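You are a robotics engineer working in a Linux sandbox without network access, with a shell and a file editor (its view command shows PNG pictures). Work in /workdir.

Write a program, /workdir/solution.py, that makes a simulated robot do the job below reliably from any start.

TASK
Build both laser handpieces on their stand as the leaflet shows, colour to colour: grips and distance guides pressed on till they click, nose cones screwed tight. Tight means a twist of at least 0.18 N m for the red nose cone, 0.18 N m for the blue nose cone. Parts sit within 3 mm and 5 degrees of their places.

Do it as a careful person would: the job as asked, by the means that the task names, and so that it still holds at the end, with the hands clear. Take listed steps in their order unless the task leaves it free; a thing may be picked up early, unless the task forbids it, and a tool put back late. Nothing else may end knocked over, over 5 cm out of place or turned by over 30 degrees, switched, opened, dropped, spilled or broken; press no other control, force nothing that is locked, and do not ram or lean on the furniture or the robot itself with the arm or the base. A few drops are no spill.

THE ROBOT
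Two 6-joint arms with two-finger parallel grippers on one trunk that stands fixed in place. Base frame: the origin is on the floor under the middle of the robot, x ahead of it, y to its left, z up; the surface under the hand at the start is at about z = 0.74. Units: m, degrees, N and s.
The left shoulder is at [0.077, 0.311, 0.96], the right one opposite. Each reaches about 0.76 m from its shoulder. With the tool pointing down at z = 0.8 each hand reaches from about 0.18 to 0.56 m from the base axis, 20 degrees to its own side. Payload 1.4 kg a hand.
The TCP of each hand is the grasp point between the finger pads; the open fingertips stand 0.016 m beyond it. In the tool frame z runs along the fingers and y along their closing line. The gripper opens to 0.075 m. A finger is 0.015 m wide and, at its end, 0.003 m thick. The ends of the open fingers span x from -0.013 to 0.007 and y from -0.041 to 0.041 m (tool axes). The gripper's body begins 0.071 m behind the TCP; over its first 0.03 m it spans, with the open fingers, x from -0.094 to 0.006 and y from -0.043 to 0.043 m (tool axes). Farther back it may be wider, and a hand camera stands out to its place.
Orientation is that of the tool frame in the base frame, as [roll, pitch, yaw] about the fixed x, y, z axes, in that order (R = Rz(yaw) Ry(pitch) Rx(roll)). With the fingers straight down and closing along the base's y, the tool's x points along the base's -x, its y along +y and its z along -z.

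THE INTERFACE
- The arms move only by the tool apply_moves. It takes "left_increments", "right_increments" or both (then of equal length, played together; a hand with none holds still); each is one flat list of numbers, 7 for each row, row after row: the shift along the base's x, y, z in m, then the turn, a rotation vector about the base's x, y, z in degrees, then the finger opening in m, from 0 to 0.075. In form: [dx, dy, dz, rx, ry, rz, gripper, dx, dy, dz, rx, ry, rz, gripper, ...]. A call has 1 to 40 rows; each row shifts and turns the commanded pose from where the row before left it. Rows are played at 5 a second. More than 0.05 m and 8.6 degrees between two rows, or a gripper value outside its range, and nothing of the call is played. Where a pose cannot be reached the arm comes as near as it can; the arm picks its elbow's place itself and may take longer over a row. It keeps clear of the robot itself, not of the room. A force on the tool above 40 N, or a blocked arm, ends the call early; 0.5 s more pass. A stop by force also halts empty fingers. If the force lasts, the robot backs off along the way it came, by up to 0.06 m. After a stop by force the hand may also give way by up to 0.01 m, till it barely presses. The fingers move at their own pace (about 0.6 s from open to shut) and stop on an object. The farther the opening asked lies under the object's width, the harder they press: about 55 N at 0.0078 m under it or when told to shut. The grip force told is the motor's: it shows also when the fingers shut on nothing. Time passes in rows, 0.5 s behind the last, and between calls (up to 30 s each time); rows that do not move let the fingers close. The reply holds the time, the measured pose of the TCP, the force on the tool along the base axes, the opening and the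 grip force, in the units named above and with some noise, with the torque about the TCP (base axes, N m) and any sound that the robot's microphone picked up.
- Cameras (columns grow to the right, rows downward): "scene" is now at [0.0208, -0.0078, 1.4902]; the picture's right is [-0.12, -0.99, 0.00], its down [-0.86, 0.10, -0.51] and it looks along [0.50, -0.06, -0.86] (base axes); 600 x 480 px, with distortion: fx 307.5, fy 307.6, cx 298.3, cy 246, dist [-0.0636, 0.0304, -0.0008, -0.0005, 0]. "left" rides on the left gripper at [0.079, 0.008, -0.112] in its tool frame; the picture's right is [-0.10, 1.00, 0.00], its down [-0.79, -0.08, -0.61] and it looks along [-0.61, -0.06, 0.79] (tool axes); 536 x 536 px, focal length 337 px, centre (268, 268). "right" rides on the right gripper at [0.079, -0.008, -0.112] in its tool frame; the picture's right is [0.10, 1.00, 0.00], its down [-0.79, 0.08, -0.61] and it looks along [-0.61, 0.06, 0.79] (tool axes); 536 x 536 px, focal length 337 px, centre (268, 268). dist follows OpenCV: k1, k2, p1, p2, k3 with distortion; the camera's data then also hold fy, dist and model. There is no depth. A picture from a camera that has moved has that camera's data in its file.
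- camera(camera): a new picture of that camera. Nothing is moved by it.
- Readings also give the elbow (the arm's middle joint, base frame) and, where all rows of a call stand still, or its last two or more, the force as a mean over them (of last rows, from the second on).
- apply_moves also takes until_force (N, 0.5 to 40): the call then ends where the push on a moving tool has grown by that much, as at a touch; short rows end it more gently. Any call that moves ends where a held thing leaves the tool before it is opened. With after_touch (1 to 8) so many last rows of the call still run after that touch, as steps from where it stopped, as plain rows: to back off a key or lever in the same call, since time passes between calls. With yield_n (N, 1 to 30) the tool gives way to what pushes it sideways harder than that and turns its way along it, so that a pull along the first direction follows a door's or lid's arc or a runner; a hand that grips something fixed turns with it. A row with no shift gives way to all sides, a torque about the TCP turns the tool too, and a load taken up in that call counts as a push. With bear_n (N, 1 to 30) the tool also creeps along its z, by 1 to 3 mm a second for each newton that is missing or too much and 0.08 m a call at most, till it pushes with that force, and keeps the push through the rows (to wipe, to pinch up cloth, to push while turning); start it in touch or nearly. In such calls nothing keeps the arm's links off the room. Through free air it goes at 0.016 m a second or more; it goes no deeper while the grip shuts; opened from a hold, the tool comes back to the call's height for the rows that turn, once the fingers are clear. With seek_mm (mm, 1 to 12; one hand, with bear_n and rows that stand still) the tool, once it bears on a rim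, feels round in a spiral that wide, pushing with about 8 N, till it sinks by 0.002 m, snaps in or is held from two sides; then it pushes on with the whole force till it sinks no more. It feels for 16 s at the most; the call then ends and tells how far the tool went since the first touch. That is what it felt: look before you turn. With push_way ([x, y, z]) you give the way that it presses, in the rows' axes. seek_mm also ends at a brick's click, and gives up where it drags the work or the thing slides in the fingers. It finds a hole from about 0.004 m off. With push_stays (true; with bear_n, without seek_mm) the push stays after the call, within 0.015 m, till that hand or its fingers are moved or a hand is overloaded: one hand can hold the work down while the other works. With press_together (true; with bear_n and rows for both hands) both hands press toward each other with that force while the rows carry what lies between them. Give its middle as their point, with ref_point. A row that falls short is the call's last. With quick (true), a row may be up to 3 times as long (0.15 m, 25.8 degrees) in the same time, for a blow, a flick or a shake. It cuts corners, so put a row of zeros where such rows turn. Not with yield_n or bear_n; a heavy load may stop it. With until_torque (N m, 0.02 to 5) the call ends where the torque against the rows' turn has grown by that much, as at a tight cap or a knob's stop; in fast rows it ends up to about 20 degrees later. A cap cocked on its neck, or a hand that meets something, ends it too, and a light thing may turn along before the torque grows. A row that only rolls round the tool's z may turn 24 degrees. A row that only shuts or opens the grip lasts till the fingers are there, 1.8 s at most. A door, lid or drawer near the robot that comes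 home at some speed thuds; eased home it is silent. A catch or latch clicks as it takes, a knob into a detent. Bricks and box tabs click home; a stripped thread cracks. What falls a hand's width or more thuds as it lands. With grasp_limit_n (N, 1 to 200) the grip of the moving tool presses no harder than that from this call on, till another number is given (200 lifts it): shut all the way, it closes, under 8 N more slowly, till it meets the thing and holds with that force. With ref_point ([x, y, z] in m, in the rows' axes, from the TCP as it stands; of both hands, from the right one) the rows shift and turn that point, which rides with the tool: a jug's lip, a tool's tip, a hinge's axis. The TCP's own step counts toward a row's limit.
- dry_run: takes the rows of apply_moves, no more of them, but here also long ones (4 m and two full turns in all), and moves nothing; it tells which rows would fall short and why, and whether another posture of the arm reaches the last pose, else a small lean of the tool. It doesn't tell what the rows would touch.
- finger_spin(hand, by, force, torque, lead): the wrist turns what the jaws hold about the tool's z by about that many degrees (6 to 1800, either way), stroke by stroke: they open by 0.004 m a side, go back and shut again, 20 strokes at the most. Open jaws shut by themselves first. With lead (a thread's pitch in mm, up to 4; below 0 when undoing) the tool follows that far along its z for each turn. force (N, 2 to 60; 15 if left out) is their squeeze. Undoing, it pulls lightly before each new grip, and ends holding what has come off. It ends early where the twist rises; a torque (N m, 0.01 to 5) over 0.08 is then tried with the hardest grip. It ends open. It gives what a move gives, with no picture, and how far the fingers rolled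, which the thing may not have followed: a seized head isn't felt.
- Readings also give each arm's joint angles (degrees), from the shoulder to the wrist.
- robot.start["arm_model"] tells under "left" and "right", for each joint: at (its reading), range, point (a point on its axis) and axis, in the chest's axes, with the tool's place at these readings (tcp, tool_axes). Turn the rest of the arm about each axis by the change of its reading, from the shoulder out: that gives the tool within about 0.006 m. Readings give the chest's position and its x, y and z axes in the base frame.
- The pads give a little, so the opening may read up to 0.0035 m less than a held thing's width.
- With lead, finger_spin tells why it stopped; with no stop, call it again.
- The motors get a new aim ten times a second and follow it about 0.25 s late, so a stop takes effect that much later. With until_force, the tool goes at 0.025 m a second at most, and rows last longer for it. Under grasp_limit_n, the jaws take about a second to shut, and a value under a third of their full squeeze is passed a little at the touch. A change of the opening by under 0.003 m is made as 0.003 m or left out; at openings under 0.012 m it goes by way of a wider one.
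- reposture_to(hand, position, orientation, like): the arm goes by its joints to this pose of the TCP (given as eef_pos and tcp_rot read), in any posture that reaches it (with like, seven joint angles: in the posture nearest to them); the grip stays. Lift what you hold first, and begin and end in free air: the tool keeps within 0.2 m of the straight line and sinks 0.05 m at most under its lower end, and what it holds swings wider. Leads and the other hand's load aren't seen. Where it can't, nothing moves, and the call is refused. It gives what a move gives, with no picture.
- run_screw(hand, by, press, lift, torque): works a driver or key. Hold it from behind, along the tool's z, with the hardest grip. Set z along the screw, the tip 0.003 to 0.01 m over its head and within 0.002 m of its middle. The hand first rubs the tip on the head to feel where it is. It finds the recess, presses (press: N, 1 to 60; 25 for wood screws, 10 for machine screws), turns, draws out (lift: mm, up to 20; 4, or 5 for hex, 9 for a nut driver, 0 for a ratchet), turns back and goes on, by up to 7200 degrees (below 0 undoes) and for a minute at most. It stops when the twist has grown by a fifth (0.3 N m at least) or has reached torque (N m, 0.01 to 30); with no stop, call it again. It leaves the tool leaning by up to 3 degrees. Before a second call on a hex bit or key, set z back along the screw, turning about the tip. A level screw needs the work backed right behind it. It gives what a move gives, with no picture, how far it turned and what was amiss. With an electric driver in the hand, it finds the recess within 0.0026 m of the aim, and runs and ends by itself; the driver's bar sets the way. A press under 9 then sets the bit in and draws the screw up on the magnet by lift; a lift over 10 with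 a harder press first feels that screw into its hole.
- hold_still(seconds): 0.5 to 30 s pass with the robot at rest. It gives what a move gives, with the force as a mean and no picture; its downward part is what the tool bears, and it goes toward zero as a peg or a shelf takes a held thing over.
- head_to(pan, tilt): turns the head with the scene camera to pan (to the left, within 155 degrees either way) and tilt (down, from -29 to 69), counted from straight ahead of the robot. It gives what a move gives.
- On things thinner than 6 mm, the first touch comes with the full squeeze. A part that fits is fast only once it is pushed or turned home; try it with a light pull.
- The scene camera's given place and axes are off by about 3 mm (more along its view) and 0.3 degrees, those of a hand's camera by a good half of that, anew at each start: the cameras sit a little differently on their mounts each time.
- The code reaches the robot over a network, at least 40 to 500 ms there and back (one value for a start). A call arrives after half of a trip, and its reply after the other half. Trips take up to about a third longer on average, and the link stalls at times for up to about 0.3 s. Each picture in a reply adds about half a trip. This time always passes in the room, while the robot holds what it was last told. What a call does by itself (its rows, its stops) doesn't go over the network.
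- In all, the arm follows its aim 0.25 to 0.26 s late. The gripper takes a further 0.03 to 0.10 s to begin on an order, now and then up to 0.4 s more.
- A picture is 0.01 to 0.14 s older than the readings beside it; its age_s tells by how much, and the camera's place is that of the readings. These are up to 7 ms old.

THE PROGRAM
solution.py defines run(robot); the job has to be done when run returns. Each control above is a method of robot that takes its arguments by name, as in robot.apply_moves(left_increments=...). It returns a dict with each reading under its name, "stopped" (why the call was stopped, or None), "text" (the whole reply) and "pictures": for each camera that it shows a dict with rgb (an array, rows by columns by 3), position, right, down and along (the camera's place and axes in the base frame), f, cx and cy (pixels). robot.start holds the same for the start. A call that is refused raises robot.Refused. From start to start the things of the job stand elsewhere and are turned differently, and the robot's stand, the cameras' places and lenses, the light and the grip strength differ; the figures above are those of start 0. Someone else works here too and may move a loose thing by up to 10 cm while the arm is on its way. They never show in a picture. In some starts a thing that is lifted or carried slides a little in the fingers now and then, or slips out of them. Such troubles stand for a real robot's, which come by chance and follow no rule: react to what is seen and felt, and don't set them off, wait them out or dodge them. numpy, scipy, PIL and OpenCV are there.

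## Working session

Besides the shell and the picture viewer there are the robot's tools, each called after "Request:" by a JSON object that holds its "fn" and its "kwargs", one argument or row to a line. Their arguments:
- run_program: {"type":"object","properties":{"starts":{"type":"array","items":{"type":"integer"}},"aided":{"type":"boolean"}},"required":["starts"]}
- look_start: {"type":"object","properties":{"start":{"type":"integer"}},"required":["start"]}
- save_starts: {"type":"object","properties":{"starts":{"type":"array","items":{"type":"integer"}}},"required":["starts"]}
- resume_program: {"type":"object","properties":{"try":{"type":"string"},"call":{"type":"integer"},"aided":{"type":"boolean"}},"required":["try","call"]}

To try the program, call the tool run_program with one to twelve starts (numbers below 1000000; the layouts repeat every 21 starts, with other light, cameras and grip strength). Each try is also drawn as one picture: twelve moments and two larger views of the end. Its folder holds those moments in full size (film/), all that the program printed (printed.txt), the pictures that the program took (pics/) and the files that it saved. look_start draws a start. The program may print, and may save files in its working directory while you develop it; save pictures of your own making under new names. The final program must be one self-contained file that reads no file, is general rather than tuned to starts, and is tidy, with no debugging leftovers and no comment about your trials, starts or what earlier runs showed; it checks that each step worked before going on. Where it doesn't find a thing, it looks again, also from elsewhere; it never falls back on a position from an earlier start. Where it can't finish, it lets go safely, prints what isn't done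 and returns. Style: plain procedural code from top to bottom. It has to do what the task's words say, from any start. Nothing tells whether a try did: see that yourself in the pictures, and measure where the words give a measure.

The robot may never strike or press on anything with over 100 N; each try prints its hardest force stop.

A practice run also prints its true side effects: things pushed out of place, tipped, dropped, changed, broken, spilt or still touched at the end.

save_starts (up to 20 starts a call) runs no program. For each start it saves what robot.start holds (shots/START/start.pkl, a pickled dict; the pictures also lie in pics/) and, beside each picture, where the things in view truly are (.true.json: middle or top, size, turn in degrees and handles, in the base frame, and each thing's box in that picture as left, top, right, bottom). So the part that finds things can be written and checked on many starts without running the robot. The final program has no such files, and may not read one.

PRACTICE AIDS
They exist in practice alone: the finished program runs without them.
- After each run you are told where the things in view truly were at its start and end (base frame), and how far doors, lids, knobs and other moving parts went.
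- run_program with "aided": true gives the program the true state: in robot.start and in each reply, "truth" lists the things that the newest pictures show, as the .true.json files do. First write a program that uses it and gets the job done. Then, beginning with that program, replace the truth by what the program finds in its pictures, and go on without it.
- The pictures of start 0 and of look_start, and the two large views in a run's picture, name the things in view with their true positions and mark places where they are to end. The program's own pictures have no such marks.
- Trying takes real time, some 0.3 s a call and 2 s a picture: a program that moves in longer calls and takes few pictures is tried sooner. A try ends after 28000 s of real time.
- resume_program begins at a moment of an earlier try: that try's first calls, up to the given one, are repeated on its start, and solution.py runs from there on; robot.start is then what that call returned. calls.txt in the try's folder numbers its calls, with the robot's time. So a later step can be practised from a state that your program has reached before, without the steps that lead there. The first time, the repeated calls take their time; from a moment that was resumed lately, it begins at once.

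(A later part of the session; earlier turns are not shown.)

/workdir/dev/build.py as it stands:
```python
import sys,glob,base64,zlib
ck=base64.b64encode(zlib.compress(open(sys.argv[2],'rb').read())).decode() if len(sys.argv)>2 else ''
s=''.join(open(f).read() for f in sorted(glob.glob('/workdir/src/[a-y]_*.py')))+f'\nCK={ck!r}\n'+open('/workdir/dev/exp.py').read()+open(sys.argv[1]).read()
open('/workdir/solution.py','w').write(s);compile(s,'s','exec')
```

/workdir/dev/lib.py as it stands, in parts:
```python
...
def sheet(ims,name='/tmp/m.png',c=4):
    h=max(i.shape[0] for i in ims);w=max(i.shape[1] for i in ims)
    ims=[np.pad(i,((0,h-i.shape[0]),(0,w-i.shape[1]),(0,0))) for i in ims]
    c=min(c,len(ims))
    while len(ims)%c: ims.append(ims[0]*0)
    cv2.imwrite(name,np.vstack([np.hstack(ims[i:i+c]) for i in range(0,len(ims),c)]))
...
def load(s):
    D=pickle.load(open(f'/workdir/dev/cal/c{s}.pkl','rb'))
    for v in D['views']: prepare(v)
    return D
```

Request:
{"fn": "run_program", "kwargs": {
  "starts": [6,0,3,15],
  "aided": true
}}

```text
start 6: the program ran to its end; ended at 968 s after 558 calls; force stops 0; side effects: none; picture: runs/024_start6/film.png
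truly, at the start (base frame, m): handpiece stand middle [0.493, -0.038, 0.762], turned -91.0 degrees; red focus lens middle [0.43, -0.245, 0.757], turned -90.0 degrees; tip lens middle [0.475, -0.265, 0.752], turned -90.0 degrees; blue focus lens middle [0.43, -0.335, 0.757], turned -90.0 degrees; tip lens middle [0.475, -0.315, 0.752], turned -90.0 degrees; red handpiece grip middle [0.518, 0.181, 0.792], turned -89.0 degrees; red nose cone middle [0.437, 0.27, 0.77], turned -89.0 degrees; red distance guide middle [0.52, -0.348, 0.771], turned -90.0 degrees; blue handpiece grip middle [0.517, 0.271, 0.792], turned -89.0 degrees; blue nose cone middle [0.438, 0.18, 0.77], turned -89.0 degrees; blue distance guide middle [0.52, -0.232, 0.771], turned -90.0 degrees; optics tray middle [0.475, -0.29, 0.747], turned -90.0 degrees; grip tray middle [0.478, 0.225, 0.747], turned -89.0 degrees; handpiece leaflet middle [0.704, -0.019, 0.873], turned -85.0 degrees
truly, at the end (base frame, m): handpiece stand middle [0.493, -0.038, 0.762], turned -91.0 degrees; red handpiece grip middle [0.5, 0.019, 0.816], turned -110.0 degrees; red nose cone middle [0.5, 0.019, 0.878], turned -135.0 degrees; red distance guide middle [0.5, 0.019, 0.919], turned -47.0 degrees; blue handpiece grip middle [0.497, -0.097, 0.816], turned -130.0 degrees; blue nose cone middle [0.497, -0.097, 0.878], turned -152.0 degrees; blue distance guide middle [0.497, -0.097, 0.919], turned -74.0 degrees; optics tray middle [0.475, -0.29, 0.747], turned -90.0 degrees; grip tray middle [0.478, 0.225, 0.747], turned -89.0 degrees

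start 0: the program ran to its end; ended at 806 s after 482 calls; force stops 0; side effects: none; picture: runs/024_start0/film.png
truly, at the start (base frame, m): handpiece stand middle [0.516, 0.048, 0.762], turned 168.0 degrees; red focus lens middle [0.48, -0.195, 0.757], turned -90.0 degrees; tip lens middle [0.525, -0.215, 0.752], turned -90.0 degrees; blue focus lens middle [0.48, -0.285, 0.757], turned -90.0 degrees; tip lens middle [0.525, -0.265, 0.752], turned -90.0 degrees; red handpiece grip middle [0.565, 0.215, 0.792], turned -90.0 degrees; red nose cone middle [0.485, 0.305, 0.77], turned -90.0 degrees; red distance guide middle [0.57, -0.298, 0.771], turned -90.0 degrees; blue handpiece grip middle [0.565, 0.305, 0.792], turned -90.0 degrees; blue nose cone middle [0.485, 0.215, 0.77], turned -90.0 degrees; blue distance guide middle [0.57, -0.182, 0.771], turned -90.0 degrees; grip tray middle [0.525, 0.26, 0.747], turned -90.0 degrees; optics tray middle [0.525, -0.24, 0.747], turned -90.0 degrees
truly, at the end (base frame, m): handpiece stand middle [0.516, 0.048, 0.762], turned 168.0 degrees; tip lens middle [0.458, 0.054, 0.906], turned -60.0 degrees; tip lens middle [0.571, 0.03, 0.906], turned -61.0 degrees; red handpiece grip middle [0.571, 0.03, 0.816], turned -111.0 degrees; red nose cone middle [0.571, 0.03, 0.878], turned -151.0 degrees; red distance guide middle [0.576, -0.268, 0.771], turned -89.0 degrees; blue handpiece grip middle [0.458, 0.054, 0.816], turned -123.0 degrees; blue nose cone middle [0.458, 0.054, 0.878], turned -131.0 degrees; blue distance guide middle [0.57, -0.182, 0.771], turned -90.0 degrees; optics tray middle [0.525, -0.24, 0.747], turned -90.0 degrees; grip tray middle [0.525, 0.26, 0.747], turned -90.0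 degrees; handpiece leaflet middle [0.764, 0.104, 0.873], turned -90.0 degrees

start 3: the program ran to its end; ended at 932 s after 479 calls; force stops 0; side effects: none; picture: runs/024_start3/film.png
truly, at the start (base frame, m): handpiece stand middle [0.446, 0.066, 0.762], turned -76.0 degrees; red focus lens middle [0.48, -0.145, 0.757], turned -90.0 degrees; tip lens middle [0.525, -0.165, 0.752], turned -90.0 degrees; blue focus lens middle [0.48, -0.235, 0.757], turned -90.0 degrees; tip lens middle [0.525, -0.215, 0.752], turned -90.0 degrees; red handpiece grip middle [0.565, 0.286, 0.792], turned -88.0 degrees; red nose cone middle [0.483, 0.374, 0.77], turned -88.0 degrees; red distance guide middle [0.57, -0.248, 0.771], turned -90.0 degrees; blue handpiece grip middle [0.563, 0.376, 0.792], turned -88.0 degrees; blue nose cone middle [0.485, 0.284, 0.77], turned -88.0 degrees; blue distance guide middle [0.57, -0.132, 0.771], turned -90.0 degrees; grip tray middle [0.524, 0.33, 0.747], turned -88.0 degrees; optics tray middle [0.525, -0.19, 0.747], turned -90.0 degrees
truly, at the end (base frame, m): handpiece stand middle [0.446, 0.066, 0.762], turned -76.0 degrees; tip lens middle [0.466, 0.011, 0.906], turned -63.0 degrees; red handpiece grip middle [0.437, 0.123, 0.816], turned -114.0 degrees; red nose cone middle [0.437, 0.123, 0.878], turned -138.0 degrees; red distance guide middle [0.437, 0.123, 0.919], turned -47.0 degrees; blue handpiece grip middle [0.466, 0.011, 0.816], turned -139.0 degrees; blue nose cone middle [0.466, 0.011, 0.878], turned -139.0 degrees; blue distance guide middle [0.57, -0.132, 0.771], turned -90.0 degrees; grip tray middle [0.524, 0.33, 0.747], turned -88.0 degrees; optics tray middle [0.525, -0.19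, 0.747], turned -90.0 degrees; handpiece leaflet middle [0.784, 0.186, 0.873], turned -95.0 degrees

start 15: the program ran to its end; ended at 322 s after 182 calls; force stops 0; side effects: none; picture: runs/024_start15/film.png
truly, at the start (base frame, m): handpiece stand middle [0.542, -0.085, 0.762], turned 111.0 degrees; red focus lens middle [0.482, -0.316, 0.757], turned -85.0 degrees; tip lens middle [0.528, -0.332, 0.752], turned -85.0 degrees; blue focus lens middle [0.49, -0.405, 0.757], turned -85.0 degrees; tip lens middle [0.533, -0.381, 0.752], turned -85.0 degrees; red handpiece grip middle [0.561, 0.133, 0.792], turned -90.0 degrees; red nose cone middle [0.481, 0.223, 0.77], turned -90.0 degrees; red distance guide middle [0.58, -0.41, 0.771], turned -85.0 degrees; blue handpiece grip middle [0.561, 0.223, 0.792], turned -90.0 degrees; blue nose cone middle [0.481, 0.133, 0.77], turned -90.0 degrees; blue distance guide middle [0.57, -0.295, 0.771], turned -85.0 degrees; grip tray middle [0.521, 0.178, 0.747], turned -90.0 degrees; optics tray middle [0.53, -0.356, 0.747], turned -85.0 degrees
truly, at the end (base frame, m): handpiece stand middle [0.542, -0.085, 0.762], turned 111.0 degrees; red focus lens middle [0.557, -0.142, 0.865], turned -65.0 degrees; tip lens middle [0.528, -0.332, 0.752], turned -85.0 degrees; blue focus lens middle [0.516, -0.033, 0.865], turned -41.0 degrees; tip lens middle [0.533, -0.381, 0.752], turned -85.0 degrees; red handpiece grip middle [0.557, -0.142, 0.816], turned -114.0 degrees; red nose cone middle [0.473, 0.225, 0.77], turned -87.0 degrees; red distance guide middle [0.58, -0.41, 0.771], turned -85.0 degrees; blue handpiece grip middle [0.516, -0.033, 0.816], turned -118.0 degrees; blue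 nose cone middle [0.481, 0.133, 0.77], turned -90.0 degrees; blue distance guide middle [0.57, -0.295, 0.771], turned -85.0 degrees; grip tray middle [0.521, 0.178, 0.747], turned -90.0 degrees; optics tray middle [0.53, -0.356, 0.747], turned -85.0 degrees; handpiece leaflet middle [0.769, -0.104, 0.873], turned -86.0 degrees
```

```bash
cd /workdir && grep -v '^  *\(down\|lean\)' runs/024_start6/printed.txt | cut -c1-220 | sed 's/  */ /g' | head -230
```

```text
[('ring', 'red', 0.82), ('ring', 'blue', 0.76), ('grip', 'red', 0.86), ('grip', 'blue', 0.8), ('cone', 'red', 0.72), ('cone', 'blue', 0.79), ('focus', 'red', 0.76), ('focus', 'blue', 0.75), ('tip', 'gold', 0.87), ('tip',
checkpoint found 30
===== grip blue
plan 2.33 left 35 -3.59 -41.89
route 0.03
loose grip [ 0.78 0.15 -0.72] 0.79 0.77
loose grip [ 0.87 -0.06 -0.46] 0.66 0.77
grasp [-0.12 0.56 -0.79]
held [-0.83 -0.07 -0.2 ] 0.00 0.70
route 0.03
held [-0.14 -0.24 -0.07] -0.36 0.73
stack ring [ 0.73 -0.98 0.64] 0.66 72.16
 #58 heard: snap
 press7 e [-0.84 -0.63 -1.32] t [ 0.2 -0.4] F [4.6 0.3 6.3] w 33.8
 press1 e [ 0.31 -0.99 -0.43] t [-0.1 -0.3] F [-0.6 -0.1 0.8] w 33.8
stack ring [-1.85 -1.13 0.26] 0.44 24.39
seated [-1.62 -1.24 -0.31] 0.80 ([0.497, -0.097], -129.0, 0, [0.767, 0.864])
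checkpoint gripblue 63
===== grip red
plan 1.33 left 20 -14.40 -32.21
route 0.02
loose grip [ 0.43 -0.06 -0.53] 0.88 0.77
loose grip [ 0.15 0.09 -0.62] 0.77 0.77
grasp [ 1.01 0.29 -0.53]
held [-1.46 -1.01 -1.1 ] -0.49 0.83
route 0.03
held [-0.09 -0.09 -0.16] -0.17 0.88
stack ring [ 0.23 -0.46 0.48] 0.91 77.33
 press7 e [-1.58 0.58 0.47] t [-0.1 -0.2] F [-1.3 -0.6 2.4] w 33.8
 press10 e [-1.99 0.93 -0.74] t [-0.1 -0.3] F [-0.2 -0. 10.8] w 33.8
 press13 e [-1.88 1.09 -1.27] t [-0. -0.4] F [-1.1 -0.3 13.5] w 33.8
 #94 heard: snap
 press16 e [-1.36 0.42 -2.61] t [-0.2 -0.2] F [ 2.1 0. 16.9] w 33.8
 press7 e [ 0. -0.16 -1.48] t [-0.4 -0.1] F [-2. 1.3 6.8] w 33.8
 press1 e [ 0.95 -0.57 -0.36] t [-0.6 0. ] F [-2.9 0.5 -0.1] w 33.8
stack ring [ 0.06 -0.11 0.37] 0.98 51.00
seated [ 0.26 -0.01 -1. ] 0.85 ([0.5, 0.019], -107.0, 0, [0.767, 0.864])
checkpoint gripred 100
===== focus red
plan 1.67 right 25 8.35 35.54
route 0.03
route 0.04
loose focus [ 0.25 -0.37 0.11] 0.87 0.77
loose focus [-0.21 0.07 0.02] 0.83 0.77
grasp [ 0.61 0.27 -0.51]
held [-1.02 0.26 0.45] -0.70 0.80
route 0.02
held [-0.19 0.07 0.6 ] 0.53 0.78
stack grip [ 0.38 1.16 -0.16] 0.94 193.71
 press5 e [-1.05 0.88 -0.53] t [0.8 0.2] F [ 4. -0.5 6.8] w 20.1
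 press1 e [-0.86 0.75 0.12] t [0.4 0.2] F [ 2.9 -0.7 3. ] w 20.1
stack grip [-0.05 0.12 0.36] 0.92 191.30
seated [-0.21 -0.09 1.04] 0.86 ([0.5, 0.019], -63.0, 0, [0.852, 0.878])
checkpoint focusred 133
===== focus blue
plan 1.00 right 15 -5.34 24.48
route 0.02
loose focus [ 0.26 -0.79 -0.19] 0.81 0.77
loose focus [-0.23 0.15 -0.28] 0.60 0.77
grasp [ 0.49 -0.03 0.46]
held [0.06 0.31 0.77] -0.81 0.65
route 0.03
held [ 0.5 0.14 -0.11] 1.80 0.84
stack grip [ 1.31 1.96 -0.29] 0.93 191.90
 press5 e [-0.72 1.11 -0.47] t [ 0.7 -0.2] F [0.3 0.2 0.8] w 20.1
 press1 e [-0.27 1.15 -0.24] t [ 0.5 -0.2] F [4. 0.5 3.8] w 20.1
stack grip [ 0.22 0.63 -0.07] 0.91 202.79
seated [-0.32 -0.01 0.9 ] 0.92 ([0.497, -0.097], -59.0, 0, [0.852, 0.878])
checkpoint focusblue 162
===== cone blue
plan 2.85 left 35 -5.35 -41.82
route 0.02
route 0.03
loose cone [ 0.23 -0.37 0.05] 0.53 0.77
loose cone [ 0.03 0.3 -0.19] 0.53 0.75
grasp [-0.36 -0.02 -0.11]
held [-2.91 -0.21 0.81] -1.41 0.70
route 0.02
held [ 0.22 -0. -0.24] -0.04 0.88
stack grip [ 0.39 -1.45 -0.06] 0.83 186.37
 press5 e [-0.86 -0.17 6.96] t [-0. -0.5] F [ 0.1 -0.4 5.9] w 38.0
 press1 e [-0.07 -0.27 7.62] t [-0.2 -0.4] F [-2. -0. 0.4] w 38.0
strokes 40 6.10 -83.90
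stroke 90.26 90.26 0.07 38.00 ([0.498, -0.097], 144.0, 0, [0.858, 0.91]) ([0.497, -0.097], -129.0, 0, [0.767, 0.864])
stroke 90.48 180.74 0.03 38.00 ([0.498, -0.097], 54.0, 0, [0.857, 0.909]) ([0.497, -0.097], -129.0, 0, [0.767, 0.864])
stroke 89.83 270.57 0.05 38.00 ([0.497, -0.096], -35.0, 0, [0.857, 0.909]) ([0.497, -0.097], -129.0, 0, [0.767, 0.864])
stroke 90.51 361.08 0.04 38.00 ([0.497, -0.096], -125.0, 0, [0.856, 0.909]) ([0.497, -0.097], -129.0, 0, [0.767, 0.864])
stroke 90.33 451.41 0.03 38.00 ([0.498, -0.097], 145.0, 0, [0.856, 0.908]) ([0.497, -0.097], -129.0, 0, [0.767, 0.864])
stroke 90.59 541.99 0.05 38.00 ([0.497, -0.097], 54.0, 0, [0.855, 0.907]) ([0.497, -0.097], -129.0, 0, [0.767, 0.864])
stroke 91.84 633.84 0.03 38.00 ([0.498, -0.097], -37.0, 0, [0.855, 0.907]) ([0.497, -0.097], -129.0, 0, [0.767, 0.864])
stroke 92.08 725.92 0.05 38.00 ([0.498, -0.097], -127.0, 0, [0.854, 0.906]) ([0.497, -0.097], -129.0, 0, [0.767, 0.864])
stroke 90.64 816.55 0.06 38.00 ([0.498, -0.097], 142.0, 0, [0.854, 0.906]) ([0.497, -0.097], -129.0, 0, [0.767, 0.864])
stroke 91.33 907.89 0.01 38.00 ([0.498, -0.097], 51.0, 0, [0.853, 0.905]) ([0.498, -0.097], -129.0, 0, [0.767, 0.864])
stroke 91.77 999.66 0.08 38.00 ([0.498, -0.097], -41.0, 0, [0.853, 0.905]) ([0.497, -0.097], -129.0, 0, [0.767, 0.864])
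stroke 91.33 1090.98 0.02 38.00 ([0.498, -0.097], -133.0, 0, [0.852, 0.904]) ([0.497, -0.097], -129.0, 0, [0.767, 0.864])
 #296 stopped in row 5 (left hand): the torque grew by the amount asked; the commanded pose is now the measured one
stroke 18.13 1109.11 -0.11 38.00 ([0.497, -0.097], -151.0, 0, [0.852, 0.904]) ([0.497, -0.097], -130.0, 0, [0.767, 0.864])
 #308 stopped in row 3 (left hand): the torque grew by the amount asked; the commanded pose is now the measured one
stroke 1.71 1110.83 -0.09 38.00 ([0.497, -0.097], -152.0, 0, [0.852, 0.904]) ([0.497, -0.097], -130.0, 0, [0.767, 0.864])
stack grip [-0.82 1. 0.21] 0.85 99.81
seated [-0.12 0.37 1.28] 0.72 ([0.497, -0.097], -152.0, 0, [0.852, 0.904])
checkpoint coneblue 311
===== cone red
plan 1.33 left 20 -4.50 -32.10
route 0.02
loose cone [0.24 0.12 0. ] 0.54 0.63
loose cone [ 0.04 0.45 -0.4 ] 0.70 0.70
grasp [ 0.64 -0.32 0.8 ]
held [-2.07 -0.01 -0.11] -0.63 0.85
route 0.03
held [-0.06 -0.15 -0.36] -0.43 0.93
stack grip [ 0.12 -1.73 -0.12] 0.87 180.55
 press5 e [-0.6 0.77 6.72] t [-0.6 -0.4] F [-3.8 -0.7 4.1] w 37.6
 press1 e [-0.26 0.76 7.39] t [-0.5 -0.4] F [-5.6 0.8 -1. ] w 37.6
strokes 30 33.75 -98.25
stroke 132.61 132.61 0.02 37.60 ([0.5, 0.019], 113.0, 0, [0.858, 0.91]) ([0.5, 0.019], -107.0, 0, [0.767, 0.864])
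stroke 133.07 265.68 0.06 37.60 ([0.5, 0.019], -21.0, 0, [0.857, 0.909]) ([0.5, 0.019], -107.0, 0, [0.767, 0.864])
stroke 132.53 398.21 0.03 37.60 ([0.5, 0.019], -153.0, 0, [0.856, 0.908]) ([0.5, 0.019], -107.0, 0, [0.767, 0.864])
stroke 133.08 531.28 0.06 37.60 ([0.5, 0.019], 73.0, 0, [0.855, 0.907]) ([0.5, 0.019], -107.0, 0, [0.767, 0.864])
stroke 131.91 663.20 0.02 38.00 ([0.5, 0.019], -59.0, 0, [0.855, 0.907]) ([0.5, 0.019], -107.0, 0, [0.767, 0.864])
stroke 132.43 795.63 0.08 38.00 ([0.5, 0.019], 167.0, 0, [0.854, 0.906]) ([0.5, 0.019], -107.0, 0, [0.767, 0.864])
stroke 131.75 927.38 -0.02 38.00 ([0.5, 0.019], 36.0, 0, [0.853, 0.905]) ([0.5, 0.019], -107.0, 0, [0.767, 0.864])
stroke 132.25 1059.63 0.04 38.00 ([0.5, 0.019], -96.0, 0, [0.852, 0.904]) ([0.5, 0.019], -107.0, 0, [0.767, 0.864])
 #389 stopped in row 7 (left hand): the torque grew by the amount asked; the commanded pose is now the measured one
stroke 33.02 1092.64 -0.08 38.00 ([0.5, 0.019], -129.0, 0, [0.852, 0.904]) ([0.5, 0.019], -109.0, 0, [0.767, 0.864])
 #396 stopped in row 3 (left hand): the torque grew by the amount asked; the commanded pose is now the measured one
stroke 4.04 1096.69 -0.07 37.60 ([0.5, 0.019], -135.0, 0, [0.852, 0.904]) ([0.5, 0.019], -110.0, 0, [0.767, 0.864])
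stack grip [-0.44 0.68 0.08] 0.82 128.67
seated [-0.31 0.34 1.31] 0.87 ([0.5, 0.019], -135.0, 0, [0.852, 0.904])
checkpoint conered 399
===== tip gold
plan 4.09 right 30 4.72 35.60
route 0.03
route 0.04
loose tip [ 0.98 -0.24 -0.21] 0.92 0.74
loose tip [-0.59 -0.08 0.52] 0.89 0.69
grasp [ 0.54 -0.4 -0.05]
held [ 0.51 0.16 -1.31] -0.53 1.00
route 0.03
held [-0.09 -0.16 -0.98] -3.91 0.88
stack cone [-0.63 0.41 -0.13] 0.77 117.49
 press5 e [-2.1 0. 0.11] t [0.8 0.6] F [3.6 0.4 8.4] w 16.0
 press1 e [-1.92 -0.37 1.15] t [0.5 0.4] F [2.9 0.4 3.5] w 16.0
stack cone [1.17 0.48 0.35] 0.80 111.63
seated [-0.04 0.19 -0.1 ] 0.95 ([0.5, 0.019], -64.0, 0, [0.898, 0.914])
checkpoint tipred 436
===== tip gold
plan 2.67 right 40 -2.10 24.70
route 0.03
loose tip [ 0.64 -0.41 -0.08] 0.98 0.77
loose tip [-0.36 -0.23 -0.06] 0.78 0.77
grasp [ 0. -0.31 -0.44]
held [-1.49 0.19 1.79] 1.37 0.95
route 0.03
held [-0.39 0.06 0.67] 0.19 0.97
stack cone [-1.34 -0.6 0.07] 0.76 116.84
 press0 e [ 0.72 0.26 -1.87] t [-0.8 0.2] F [-2.2 0.6 -1.3] w 16.0
held [ 0.2 0.14 -0.24] 0.80 0.98
stack cone [ 0.49 0.17 -0.43] 0.83 127.44
 press5 e [ 2.38 0.1 -2.59] t [-0.1 -0.5] F [-2.4 -0.2 2.3] w 16.0
 press1 e [ 2.96 -0.19 -2.01] t [-0.2 -0.4] F [-0.4 -0.2 0.9] w 16.0
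stack cone [0.17 0.1 0.6 ] 0.82 114.70
seated [ 0.22 -0.08 -0.44] 0.97 ([0.497, -0.097], -62.0, 0, [0.898, 0.914])
checkpoint tipblue 487
===== guide red
plan 1.67 right 25 -5.97 35.65
route 0.03
loose guide [-0.58 -0.7 0.42] 0.90 0.77
loose guide [-0.19 0.13 0.34] 0.85 0.77
grasp [ 0.58 -0.03 -0.33]
held [-1.03 0.21 0.07] -1.46 0.85
route 0.02
held [ 0.1 0.01 -0.17] -0.20 0.77
stack cone [5.23 3.73 0.96] 0.85 106.18
 press7 e [-9.21 0.52 9.23] t [ 1.2 -0.1] F [-0.5 -0.6 12.7] w 31.2
 press10 e [-9.14 0.36 9.17] t [ 1.9 -0.1] F [-7.6 0.2 8.6] w 31.2
 #511 heard: snap
 press13 e [-8.08 0.24 -3.89] t [ 2.4 -0.1] F [-5.6 0.1 9. ] w 31.2
 press4 e [-7.68 0.1 -2.19] t [ 1.6 -0. ] F [-1.8 -0.7 6.6] w 31.2
 press1 e [-7.69 -0.07 -1.08] t [1.7 0. ] F [-0.2 0.5 3.7] w 31.2
stack cone [-5.54 -3.4 0.17] 0.40 45.50
seated [-0.38 0.76 3.93] 0.39 ([0.5, 0.019], -47.0, 0, [0.893, 0.946])
checkpoint guidered 517
===== guide blue
plan 1.00 right 15 8.27 24.70
route 0.02
loose guide [-0.08 0.57 0.07] 0.81 0.77
loose guide [-0.18 -0.87 0.32] 0.82 0.77
grasp [-1.46 -0.51 -1.39]
held [-0.16 0.21 -1.28] -2.01 0.56
route 0.03
held [-0.03 -0.04 0.08] 0.02 0.66
stack cone [ 1.16 0.74 -0.57] 0.70 95.23
 press7 e [-1.56 -0.38 1.3 ] t [1.3 0.7] F [3.5 0.9 8.9] w 31.2
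 press10 e [-1.82 -0.73 -0.25] t [0.8 0.4] F [-0.5 1. 10. ] w 31.2
 press13 e [-1.83 -0.73 -1.13] t [0.9 0.4] F [-2.6 0.2 12.4] w 31.2
 #551 heard: snap
 press16 e [-2.22 -0.26 -2.91] t [1. 0.2] F [-5.9 -0.1 14.3] w 31.2
 press7 e [-1.67 -0.09 -0.76] t [0.7 0.2] F [0.1 0. 9. ] w 31.2
 press1 e [-1.87 -0.05 0.6 ] t [0.6 0.1] F [-2.2 -0.7 2.8] w 31.2
stack cone [ 0.62 -0.58 -0.14] 0.63 52.84
seated [-0.39 0.11 0.33] 0.69 ([0.497, -0.097], -74.0, 0, [0.893, 0.946])
checkpoint guideblue 557
route 0.03
 
```

View /workdir/runs/024_start6/film.png

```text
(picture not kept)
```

```bash
cd /workdir && for s in 0 3 15; do echo "######## $s"; grep -v '^ *$' runs/024_start$s/printed.txt | cut -c1-200 | sed 's/  */ /g' | tail -14; done; echo; grep -h -A1 'stopped' runs/024_start{0,3}/printed.txt | cut -c1-200| sed 's/  */ /g'
```

```text
######## 0
 down e [-0.88 -0.13 1.37] t [0.5 0.3] F [ 3.9 -0.2 0.6] w 15.9
 down e [-0.18 -0.13 -0.83] t [0.1 0.3] F [4.3 0. 1.4] w 15.9
 down e [ 0.26 -0.13 -1.43] t [0. 0.3] F [3.6 0.3 0. ] w 15.9
 down e [ 0.21 0.02 -3.55] t [0. 0.3] F [ 2.5 -0.5 0.7] w 15.9
 press5 e [-0.28 0.25 -0.36] t [0.2 0.3] F [-2.6 0.7 4.5] w 15.9
 press1 e [0.12 0.21 0.76] t [0. 0.3] F [-0.7 -0.1 0.9] w 15.9
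stack cone [-0.11 0.83 0.1 ] 0.78 108.89
seated [ 0.1 -0.32 -0.45] 0.73 ([0.571, 0.03], -61.0, 0, [0.898, 0.914])
checkpoint tipblue 479
===== guide red
plan 2.67 right 40 -0.27 32.13
route 0.02
loose guide [ 2.85 -1.52 0.15] 0.09 0.00
FAILED
######## 3
 press13 e [-0.87 -0.2 -2.75] t [-0.1 0.2] F [-3.9 0.4 12. ] w 31.2
 #469 heard: snap
 press16 e [-1.59 0.37 -4.53] t [0.2 0.1] F [-0.9 -0.3 18.1] w 31.2
 press7 e [-0.68 0.46 -2.15] t [-0.3 0. ] F [-1.1 0.6 8. ] w 31.2
 press1 e [ 0. 0.47 -0.46] t [-0.4 0. ] F [-2.6 0.5 1. ] w 31.4
stack cone [-0.99 1.71 0.19] 0.93 85.27
seated [-0.03 -0.36 0.42] 0.90 ([0.437, 0.123], -47.0, 0, [0.893, 0.946])
checkpoint guidered 475
===== guide blue
plan 3.36 left 45 27.96 -35.65
route 0.03
route 0.03
loose guide [0.69 0.12 0.03] 0.01 0.00
FAILED
######## 15
stack grip [ 0.11 0.62 -0.06] 0.79 162.66
seated [-0.02 0.35 0.64] 0.69 ([0.557, -0.142], -65.0, 0, [0.852, 0.878])
checkpoint focusred 169
===== cone red
plan 3.95 left 50 -10.42 -41.61
route 0.02
route 0.03
loose cone [-0.28 0.04 0.35] 0.79 0.77
loose cone [-0.1 0.04 -0.47] 0.73 0.77
grasp [-0.35 0.56 -0.16]
held [-1.02 -0.1 1.48] -0.35 0.70
route 0.03
 #182 stopped in row 4 (left hand): the held thing left the tool; the commanded pose is now the measured one
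FAILED

 #293 stopped in row 17 (left hand): the torque grew by the amount asked; the commanded pose is now the measured one
stroke 81.68 1098.87 -0.11 37.70 ([0.571, 0.03], -134.0, 0, [0.852, 0.904]) ([0.571, 0.03], -110.0, 0, [0.767, 0.864])
 #299 stopped in row 6 (left hand): the torque grew by the amount asked; the commanded pose is now the measured one
stroke 18.46 1117.33 -0.18 38.00 ([0.571, 0.03], -152.0, 0, [0.852, 0.904]) ([0.571, 0.03], -111.0, 0, [0.767, 0.864])
--
 #388 stopped in row 6 (left hand): the torque grew by the amount asked; the commanded pose is now the measured one
stroke 21.13 1085.61 -0.15 37.70 ([0.458, 0.054], -127.0, 0, [0.852, 0.904]) ([0.458, 0.054], -123.0, 0, [0.767, 0.864])
 #392 stopped in row 2 (left hand): the torque grew by the amount asked; the commanded pose is now the measured one
stroke 2.16 1087.76 -0.16 37.70 ([0.457, 0.054], -131.0, 0, [0.852, 0.904]) ([0.458, 0.054], -123.0, 0, [0.767, 0.864])
--
 #258 stopped in row 8 (left hand): the torque grew by the amount asked; the commanded pose is now the measured one
stroke 40.72 1096.50 -0.07 37.70 ([0.466, 0.011], -137.0, 0, [0.852, 0.904]) ([0.466, 0.011], -138.0, 0, [0.767, 0.864])
 #263 stopped in row 3 (left hand): the torque grew by the amount asked; the commanded pose is now the measured one
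stroke 1.97 1098.47 -0.15 37.70 ([0.466, 0.011], -139.0, 0, [0.852, 0.904]) ([0.466, 0.011], -139.0, 0, [0.767, 0.864])
--
 #337 stopped in row 9 (left hand): the torque grew by the amount asked; the commanded pose is now the measured one
stroke 39.48 1092.30 -0.08 37.90 ([0.437, 0.123], -135.0, 0, [0.852, 0.904]) ([0.437, 0.123], -113.0, 0, [0.767, 0.864])
 #341 stopped in row 3 (left hand): the torque grew by the amount asked; the commanded pose is now the measured one
stroke 8.29 1100.59 -0.10 37.70 ([0.437, 0.124], -138.0, 0, [0.852, 0.904]) ([0.437, 0.124], -114.0, 0, [0.767, 0.864])
```

```bash
cd /workdir && cat dev/lib.py /tmp/v.py; sed -n '/===== guide red/,/checkpoint guidered/p' runs/024_start6/printed.txt | cut -c1-160 | sed 's/  */ /g'
```

```text
import pickle,time,sys,glob,json
exec(''.join(open(f).read() for f in sorted(glob.glob('/workdir/src/[a-y]_*.py'))))
def note(*a): print(*a)
np.set_printoptions(precision=2,suppress=True,linewidth=220)
if 'hand_mask' not in globals():
  def hand_mask(view):
    m=np.zeros(view.rgb.shape[:2],np.uint8)
    pts=np.array([(25,385),(180,220),(192,230),(192,420),(275,420),(275,375),(368,372),(352,205),(536,360),(536,536),(90,536)])
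    if view.hand=='right': pts[:,0]=536-pts[:,0]
    a=np.array([(0,420),(25,385),(180,222),(192,230),(192,420),(275,420),(275,375),(372,372),(352,205),(536,360),(536,536),(0,536)])
    if view.hand=='right': a[:,0]=536-a[:,0]
    cv2.fillPoly(m,[a],1); return m>0
def rect(view,foot,rmax=24,h0=-6,h1=60,k=10,axis=UP):
    w=unit(np.cross(axis,view.eye-foot))
    r,h=np.meshgrid(np.arange(-rmax,rmax,1/k),np.arange(h1,h0,-1/k))
    px=project(view,foot+MM*(r[...,None]*w+h[...,None]*axis)).astype(np.float32)
    im=cv2.remap(view.rgb,px,None,cv2.INTER_CUBIC)
    im=np.uint8(255*(im/255.)**0.7)[...,::-1].copy()
    for x in range(-20,21,5):
        for y in range(0,h1,5): cv2.circle(im,(int((x+rmax)*k),int((h1-y)*k)),2 if x%10==0 and y%10==0 else 1,(0,255,0),-1)
    for y in range(0,h1,10): cv2.putText(im,str(y),(0,int((h1-y)*k)),0,0.4,(0,255,255))
    return im
def overlay(view,edges,colour,foot,axis=UP,size=130,k=3,mid=0.02):
    c=project(view,foot+mid*axis)
    M=np.array([[-k,0,k*(c[0]+size/2)],[0,-k,k*(c[1]+size/2)]])
    im=cv2.warpAffine(view.rgb[...,::-1],M,(size*k,size*k),flags=cv2.INTER_CUBIC)
    im=np.uint8(255*(im/255.)**0.8)
    pts,n,off,cl,num=edge_offsets(view,edges,colour,foot,axis,2.0)
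    for p,nn,o,w in zip(project(view,pts),n,off,cl):
        q=M@np.r_[p,1];cv2.circle(im,tuple((q*16).round().astype(int)),16,(0,255,0) if w>0.4 and abs(o)<1 else (255,0,255),-1,cv2.LINE_AA,4)
    return im
def sheet(ims,name='/tmp/m.png',c=4):
    h=max(i.shape[0] for i in ims);w=max(i.shape[1] for i in ims)
    ims=[np.pad(i,((0,h-i.shape[0]),(0,w-i.shape[1]),(0,0))) for i in ims]
    c=min(c,len(ims))
    while len(ims)%c: ims.append(ims[0]*0)
    cv2.imwrite(name,np.vstack([np.hstack(ims[i:i+c]) for i in range(0,len(ims),c)]))
NAMES={'grip':'%s handpiece grip','cone':'%s nose cone','focus':'%s focus lens','guide':'%s distance guide'}
def true_feet(T):
    out={}
    for k,n in NAMES.items():
        for c in('red','blue'):
            if n%c in T: t=T[n%c];out[k,c]=np.r_[t['centre'][:2],t['foot_top_z'][0]]
    for n in('tip lens','tip lens2'):
        if n in T: out[n,'gold']=np.r_[T[n]['centre'][:2],T[n]['foot_top_z'][0]]
    t=T['handpiece stand']
    for c,k in(('blue',1),('red',-1)): out['ring',c]=np.r_[t['centre'][:2],0.758]+k*0.058*level(t['yaw'])
    return out
def load(s):
    D=pickle.load(open(f'/workdir/dev/cal/c{s}.pkl','rb'))
    for v in D['views']: prepare(v)
    return D
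exec(open('/workdir/dev/lib.py').read())
L=pickle.load(open(sys.argv[1]+'/log.pkl','rb'))
idx=[int(x) for x in sys.argv[2].split(',')] if len(sys.argv)>2 else range(len(L['pics']))
ims=[]
for i in idx:
    v=L['pics'][i];im=v.rgb[...,::-1].copy();cv2.putText(im,f'{i} c{v.call} {v.tag}',(5,20),0,0.6,(0,255,255),2);ims.append(im)
print(len(L['pics']));sheet(ims,c=3)
===== guide red
plan 1.67 right 25 -5.97 35.65
route 0.03
loose guide [-0.58 -0.7 0.42] 0.90 0.77
loose guide [-0.19 0.13 0.34] 0.85 0.77
grasp [ 0.58 -0.03 -0.33]
held [-1.03 0.21 0.07] -1.46 0.85
route 0.02
held [ 0.1 0.01 -0.17] -0.20 0.77
stack cone [5.23 3.73 0.96] 0.85 106.18
 down e [-8.78 0.42 -3.6 ] t [ 3.4 -0.2] F [ 0.5 -0.2 -0.1] w 31.2
 lean e [3.76 0.74 7.99] t [-0.4 -0.2] F [-2.3 -0.6 -0.5] w 31.2
 lean e [-3.75 0.71 1.59] t [ 1.7 -0.2] F [-2.3 -0.5 2.2] w 31.2
 lean e [-10. 0.76 -12.41] t [ 4.4 -0.2] F [-0.9 0. 3.3] w 31.2
 press7 e [-9.21 0.52 9.23] t [ 1.2 -0.1] F [-0.5 -0.6 12.7] w 31.2
 press10 e [-9.14 0.36 9.17] t [ 1.9 -0.1] F [-7.6 0.2 8.6] w 31.2
 #511 heard: snap
 press13 e [-8.08 0.24 -3.89] t [ 2.4 -0.1] F [-5.6 0.1 9. ] w 31.2
 press4 e [-7.68 0.1 -2.19] t [ 1.6 -0. ] F [-1.8 -0.7 6.6] w 31.2
 press1 e [-7.69 -0.07 -1.08] t [1.7 0. ] F [-0.2 0.5 3.7] w 31.2
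stack cone [-5.54 -3.4 0.17] 0.40 45.50
seated [-0.38 0.76 3.93] 0.39 ([0.5, 0.019], -47.0, 0, [0.893, 0.946])
checkpoint guidered 517
```

```bash
cd /workdir && cat > /tmp/v2.py <<'E'
exec(open('/workdir/dev/lib.py').read())
ims=[]
for a in sys.argv[1:]:
    run,idx=a.split(':')
    L=pickle.load(open(glob.glob('/workdir/runs/'+run)[0]+'/log.pkl','rb'));print(run,len(L['pics']))
    for i in idx.split(','):
        v=L['pics'][int(i)];im=v.rgb[...,::-1].copy();cv2.putText(im,f'{run} {i} c{v.call} {v.tag}',(5,20),0,0.6,(0,255,255),2);ims.append(im)
sheet(ims,c=3)
E
python3 /tmp/v2.py 024_start0:-1 024_start3:-1 024_start15:-1; sed -n '500,517p' runs/024_start6/calls.txt | cut -c1-260; tail -4 runs/024_start15/calls.txt | cut -c1-300
```

```text
024_start0 65
024_start3 73
024_start15 41
500 878.0 s camera
501 884.9 s apply_moves
502 886.0 s apply_moves
503 887.2 s apply_moves
504 887.4 s camera
505 888.8 s apply_moves
506 890.0 s apply_moves
507 891.1 s apply_moves
508 892.2 s apply_moves
509 894.0 s apply_moves
510 895.4 s apply_moves
511 896.9 s apply_moves
512 898.7 s apply_moves
513 900.2 s apply_moves
514 900.5 s camera
515 901.9 s apply_moves
516 904.9 s apply_moves
517 905.1 s camera
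179 317.5 s apply_moves
180 319.4 s apply_moves
181 319.8 s camera
182 322.2 s apply_moves
```

View /tmp/m.png

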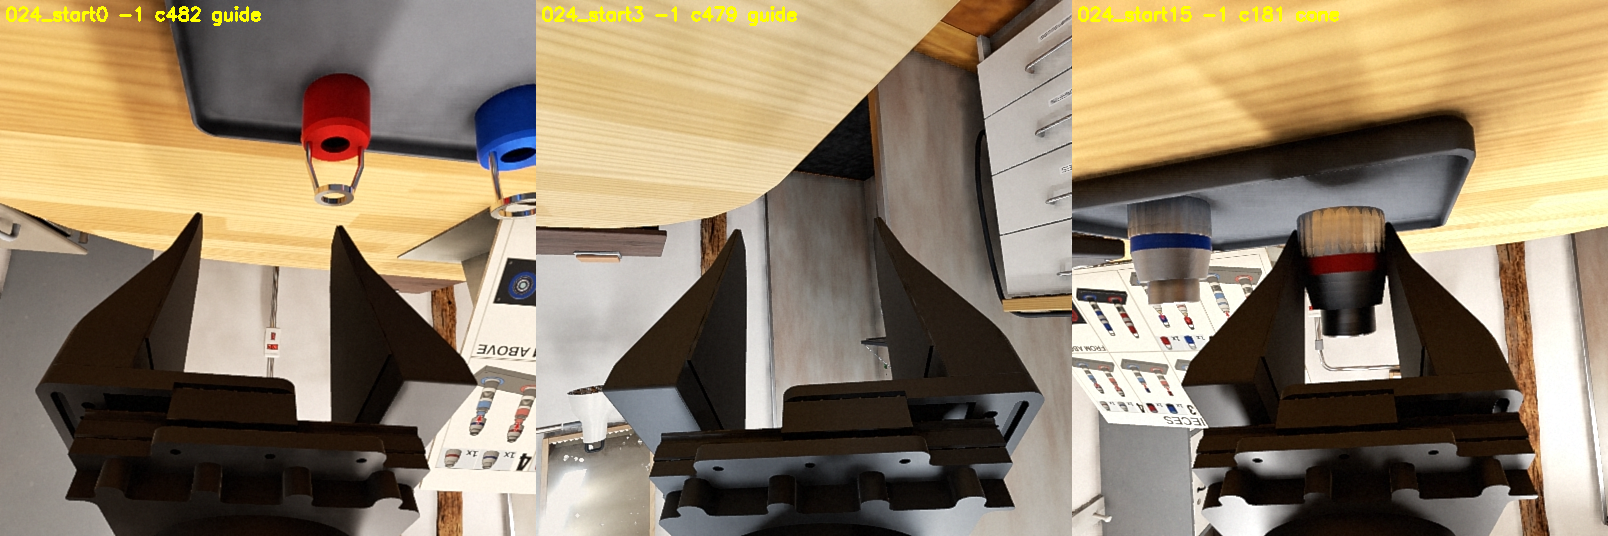

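```bash
cd /workdir && head -1 runs/024_start3/printed.txt; cat > /tmp/t.py <<'E'
exec(open('/workdir/dev/lib.py').read())
L=pickle.load(open('/workdir/runs/024_start3/log.pkl','rb'))
print(L['pics'][-1].parts)
print(L['pics'][15].parts)
E
python3 /tmp/t.py; python3 /tmp/v2.py 024_start3:0,1,5,7,8,9,10,11,12
```

```text
[('ring', 'red', 0.82), ('ring', 'blue', 0.72), ('grip', 'red', 0.9), ('grip', 'blue', 0.88), ('cone', 'red', 0.82), ('cone', 'blue', 0.78), ('focus', 'red', 0.8), ('focus', 'blue', 0.85), ('tip', 'gold', 0.94), ('tip', 'gold', 0.89), ('guide', 'red', 0.9), ('guide', 'blue', 0.93)]
[('ring', 'red', array([0.43, 0.12, 0.76])), ('ring', 'blue', array([0.46, 0.01, 0.76])), ('grip', 'red', array([0.43, 0.12, 0.77])), ('grip', 'blue', array([0.46, 0.01, 0.77])), ('cone', 'red', array([0.43, 0.12, 0.85])), ('cone', 'blue', array([0.46, 0.01, 0.85])), ('focus', 'red', array([0.43, 0.12, 0.85])), ('focus', 'blue', array([0.46, 0.01, 0.85])), ('tip', 'gold', array([0.43, 0.12, 0.9 ])), ('tip', 'gold', array([0.46, 0.01, 0.9 ])), ('guide', 'red', array([0.43, 0.12, 0.89])), ('guide', 'blue', array([0.65, 0.61, 0.75]))]
[('ring', 'red', array([0.43, 0.12, 0.76])), ('ring', 'blue', array([0.46, 0.01, 0.76])), ('grip', 'red', array([0.56, 0.28, 0.74])), ('grip', 'blue', array([0.56, 0.38, 0.74])), ('cone', 'red', array([0.48, 0.37, 0.74])), ('cone', 'blue', array([0.48, 0.28, 0.74])), ('focus', 'red', array([ 0.48, -0.15,  0.74])), ('focus', 'blue', array([ 0.48, -0.24,  0.74])), ('tip', 'gold', array([ 0.52, -0.17,  0.74])), ('tip', 'gold', array([ 0.52, -0.22,  0.74])), ('guide', 'red', array([ 0.57, -0.25,  0.74])), ('guide', 'blue', array([0.65, 0.61, 0.75]))]
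024_start3 73
```

View /tmp/m.png

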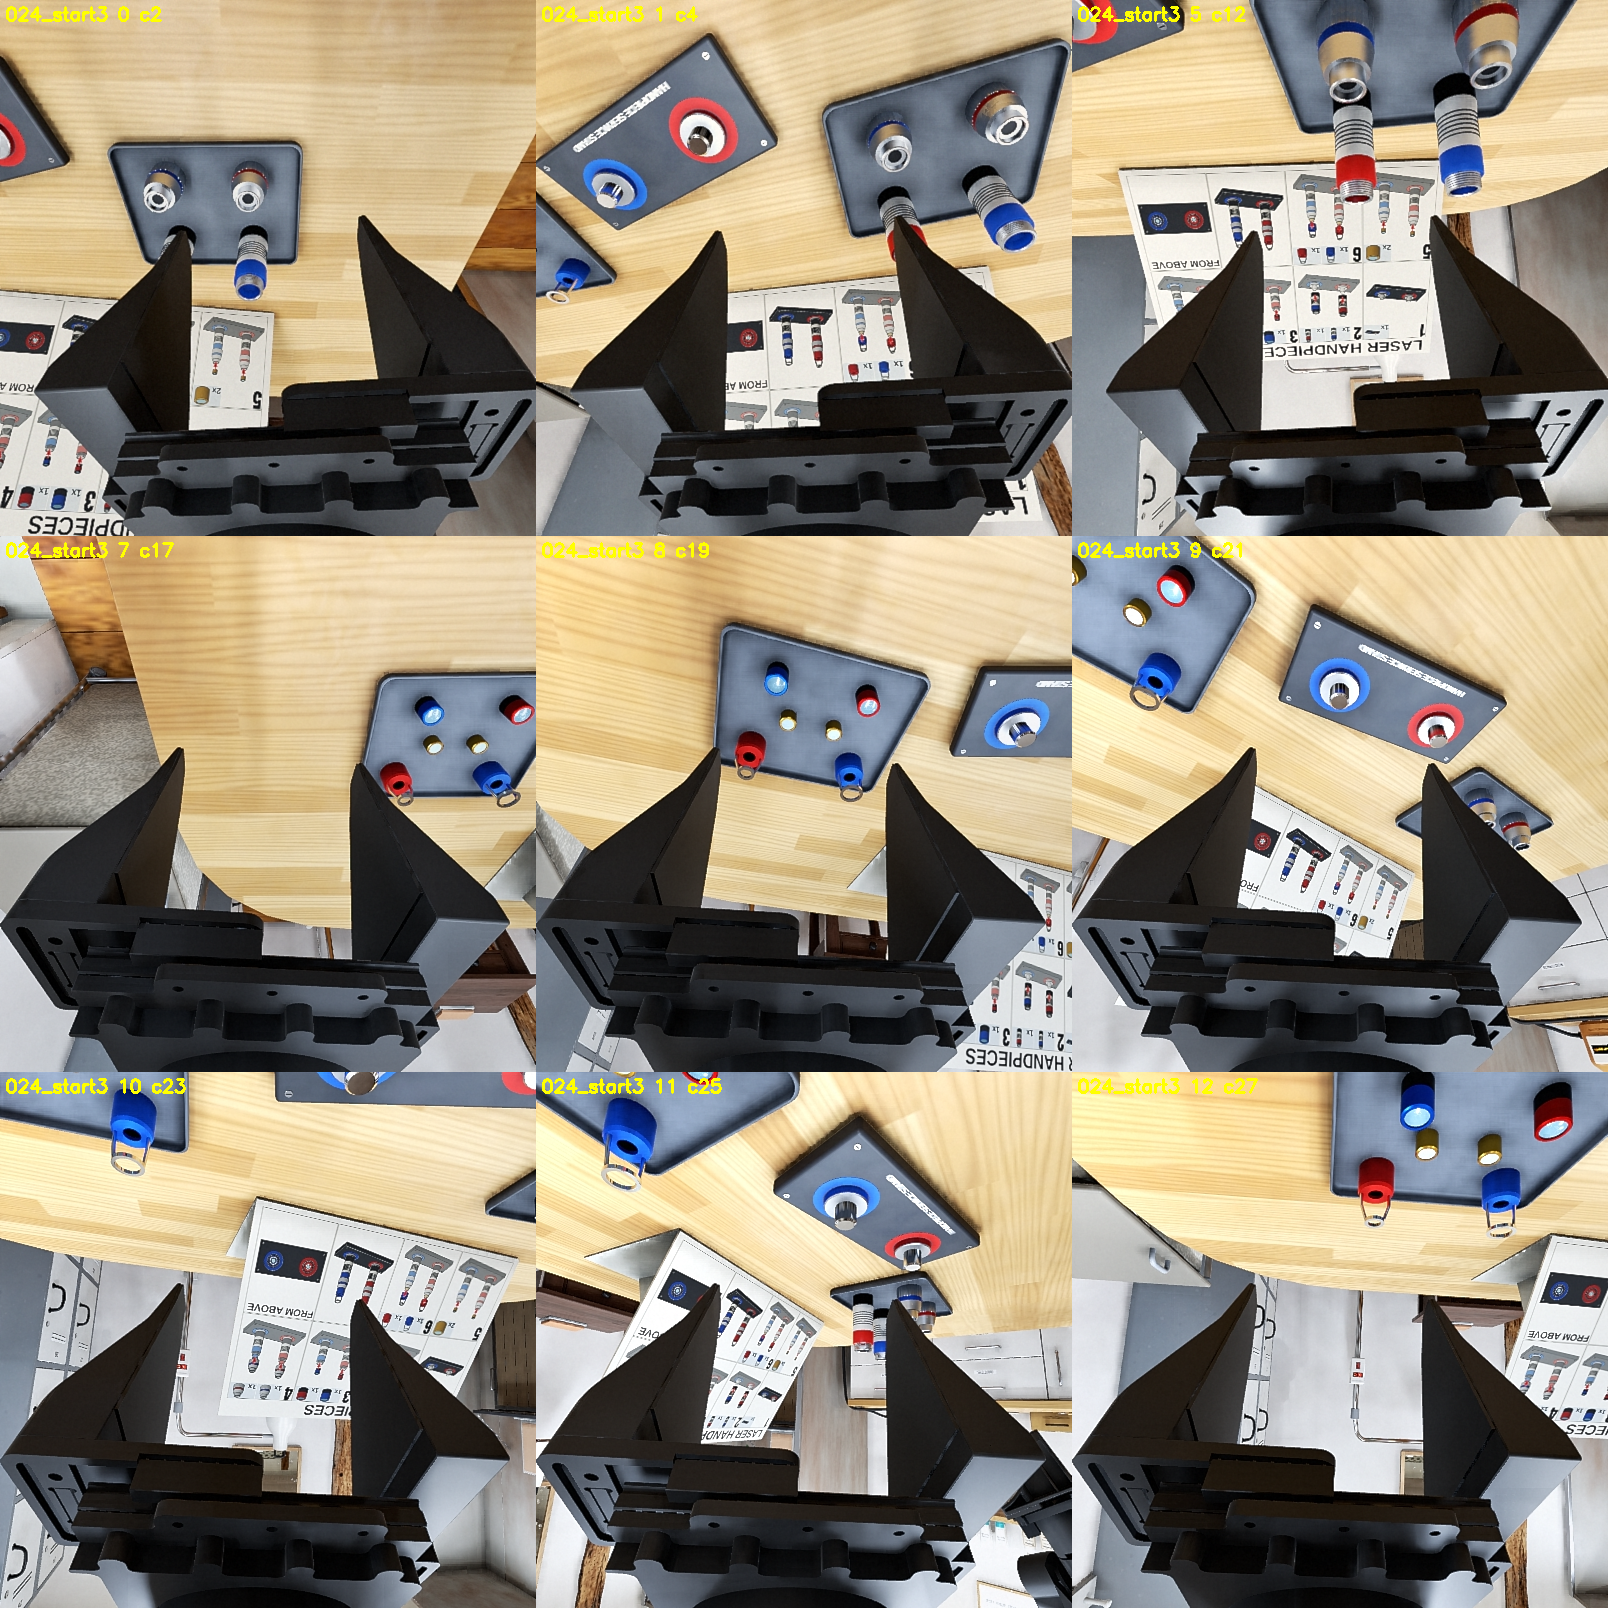

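```bash
cd /workdir && cp src/e_work.py /tmp/e_work_v1.py && cat > /tmp/body.py <<'E'
def run(robot):
    def show(r): print(r['time'],np.array(r['right_eef_pos'])*1000,r['right_joint angles'],r['right_contact_force'],r['right_grip_width'])
    show(robot.start)
    for i in range(10): show(robot.apply_moves(right_increments=[0,0,0,0,0,0,0.0]))
    for i in range(3): show(robot.hold_still(seconds=0.5))
    show(robot.hold_still(seconds=3))
    show(robot.hold_still(seconds=0.5))
E
python3 dev/build.py /tmp/body.py; for s in 0 3 6; do grep -A1 '^strokes' runs/024_start$s/printed.txt | cut -c1-140; done
```

```text
strokes 40 26.23 -75.77
stroke 102.33 102.33 0.06 37.70 ([0.571, 0.03], 137.0, 0, [0.858, 0.91]) ([0.571, 0.03], -109.0, 0, [0.767, 0.864])
--
strokes 15 34.44 -97.56
stroke 133.29 133.29 0.07 37.70 ([0.458, 0.054], 117.0, 0, [0.858, 0.91]) ([0.458, 0.054], -121.0, 0, [0.767, 0.864])
strokes 15 30.20 -101.80
stroke 131.83 131.83 0.04 37.90 ([0.466, 0.011], 104.0, 0, [0.858, 0.91]) ([0.466, 0.011], -137.0, 0, [0.767, 0.864])
--
strokes 15 40.53 -91.47
stroke 131.05 131.05 0.07 37.70 ([0.437, 0.123], 105.0, 0, [0.858, 0.91]) ([0.437, 0.123], -112.0, 0, [0.767, 0.864])
strokes 40 6.10 -83.90
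stroke 90.26 90.26 0.07 38.00 ([0.498, -0.097], 144.0, 0, [0.858, 0.91]) ([0.497, -0.097], -129.0, 0, [0.767, 0.864])
--
strokes 30 33.75 -98.25
stroke 132.61 132.61 0.02 37.60 ([0.5, 0.019], 113.0, 0, [0.858, 0.91]) ([0.5, 0.019], -107.0, 0, [0.767, 0.864])
```

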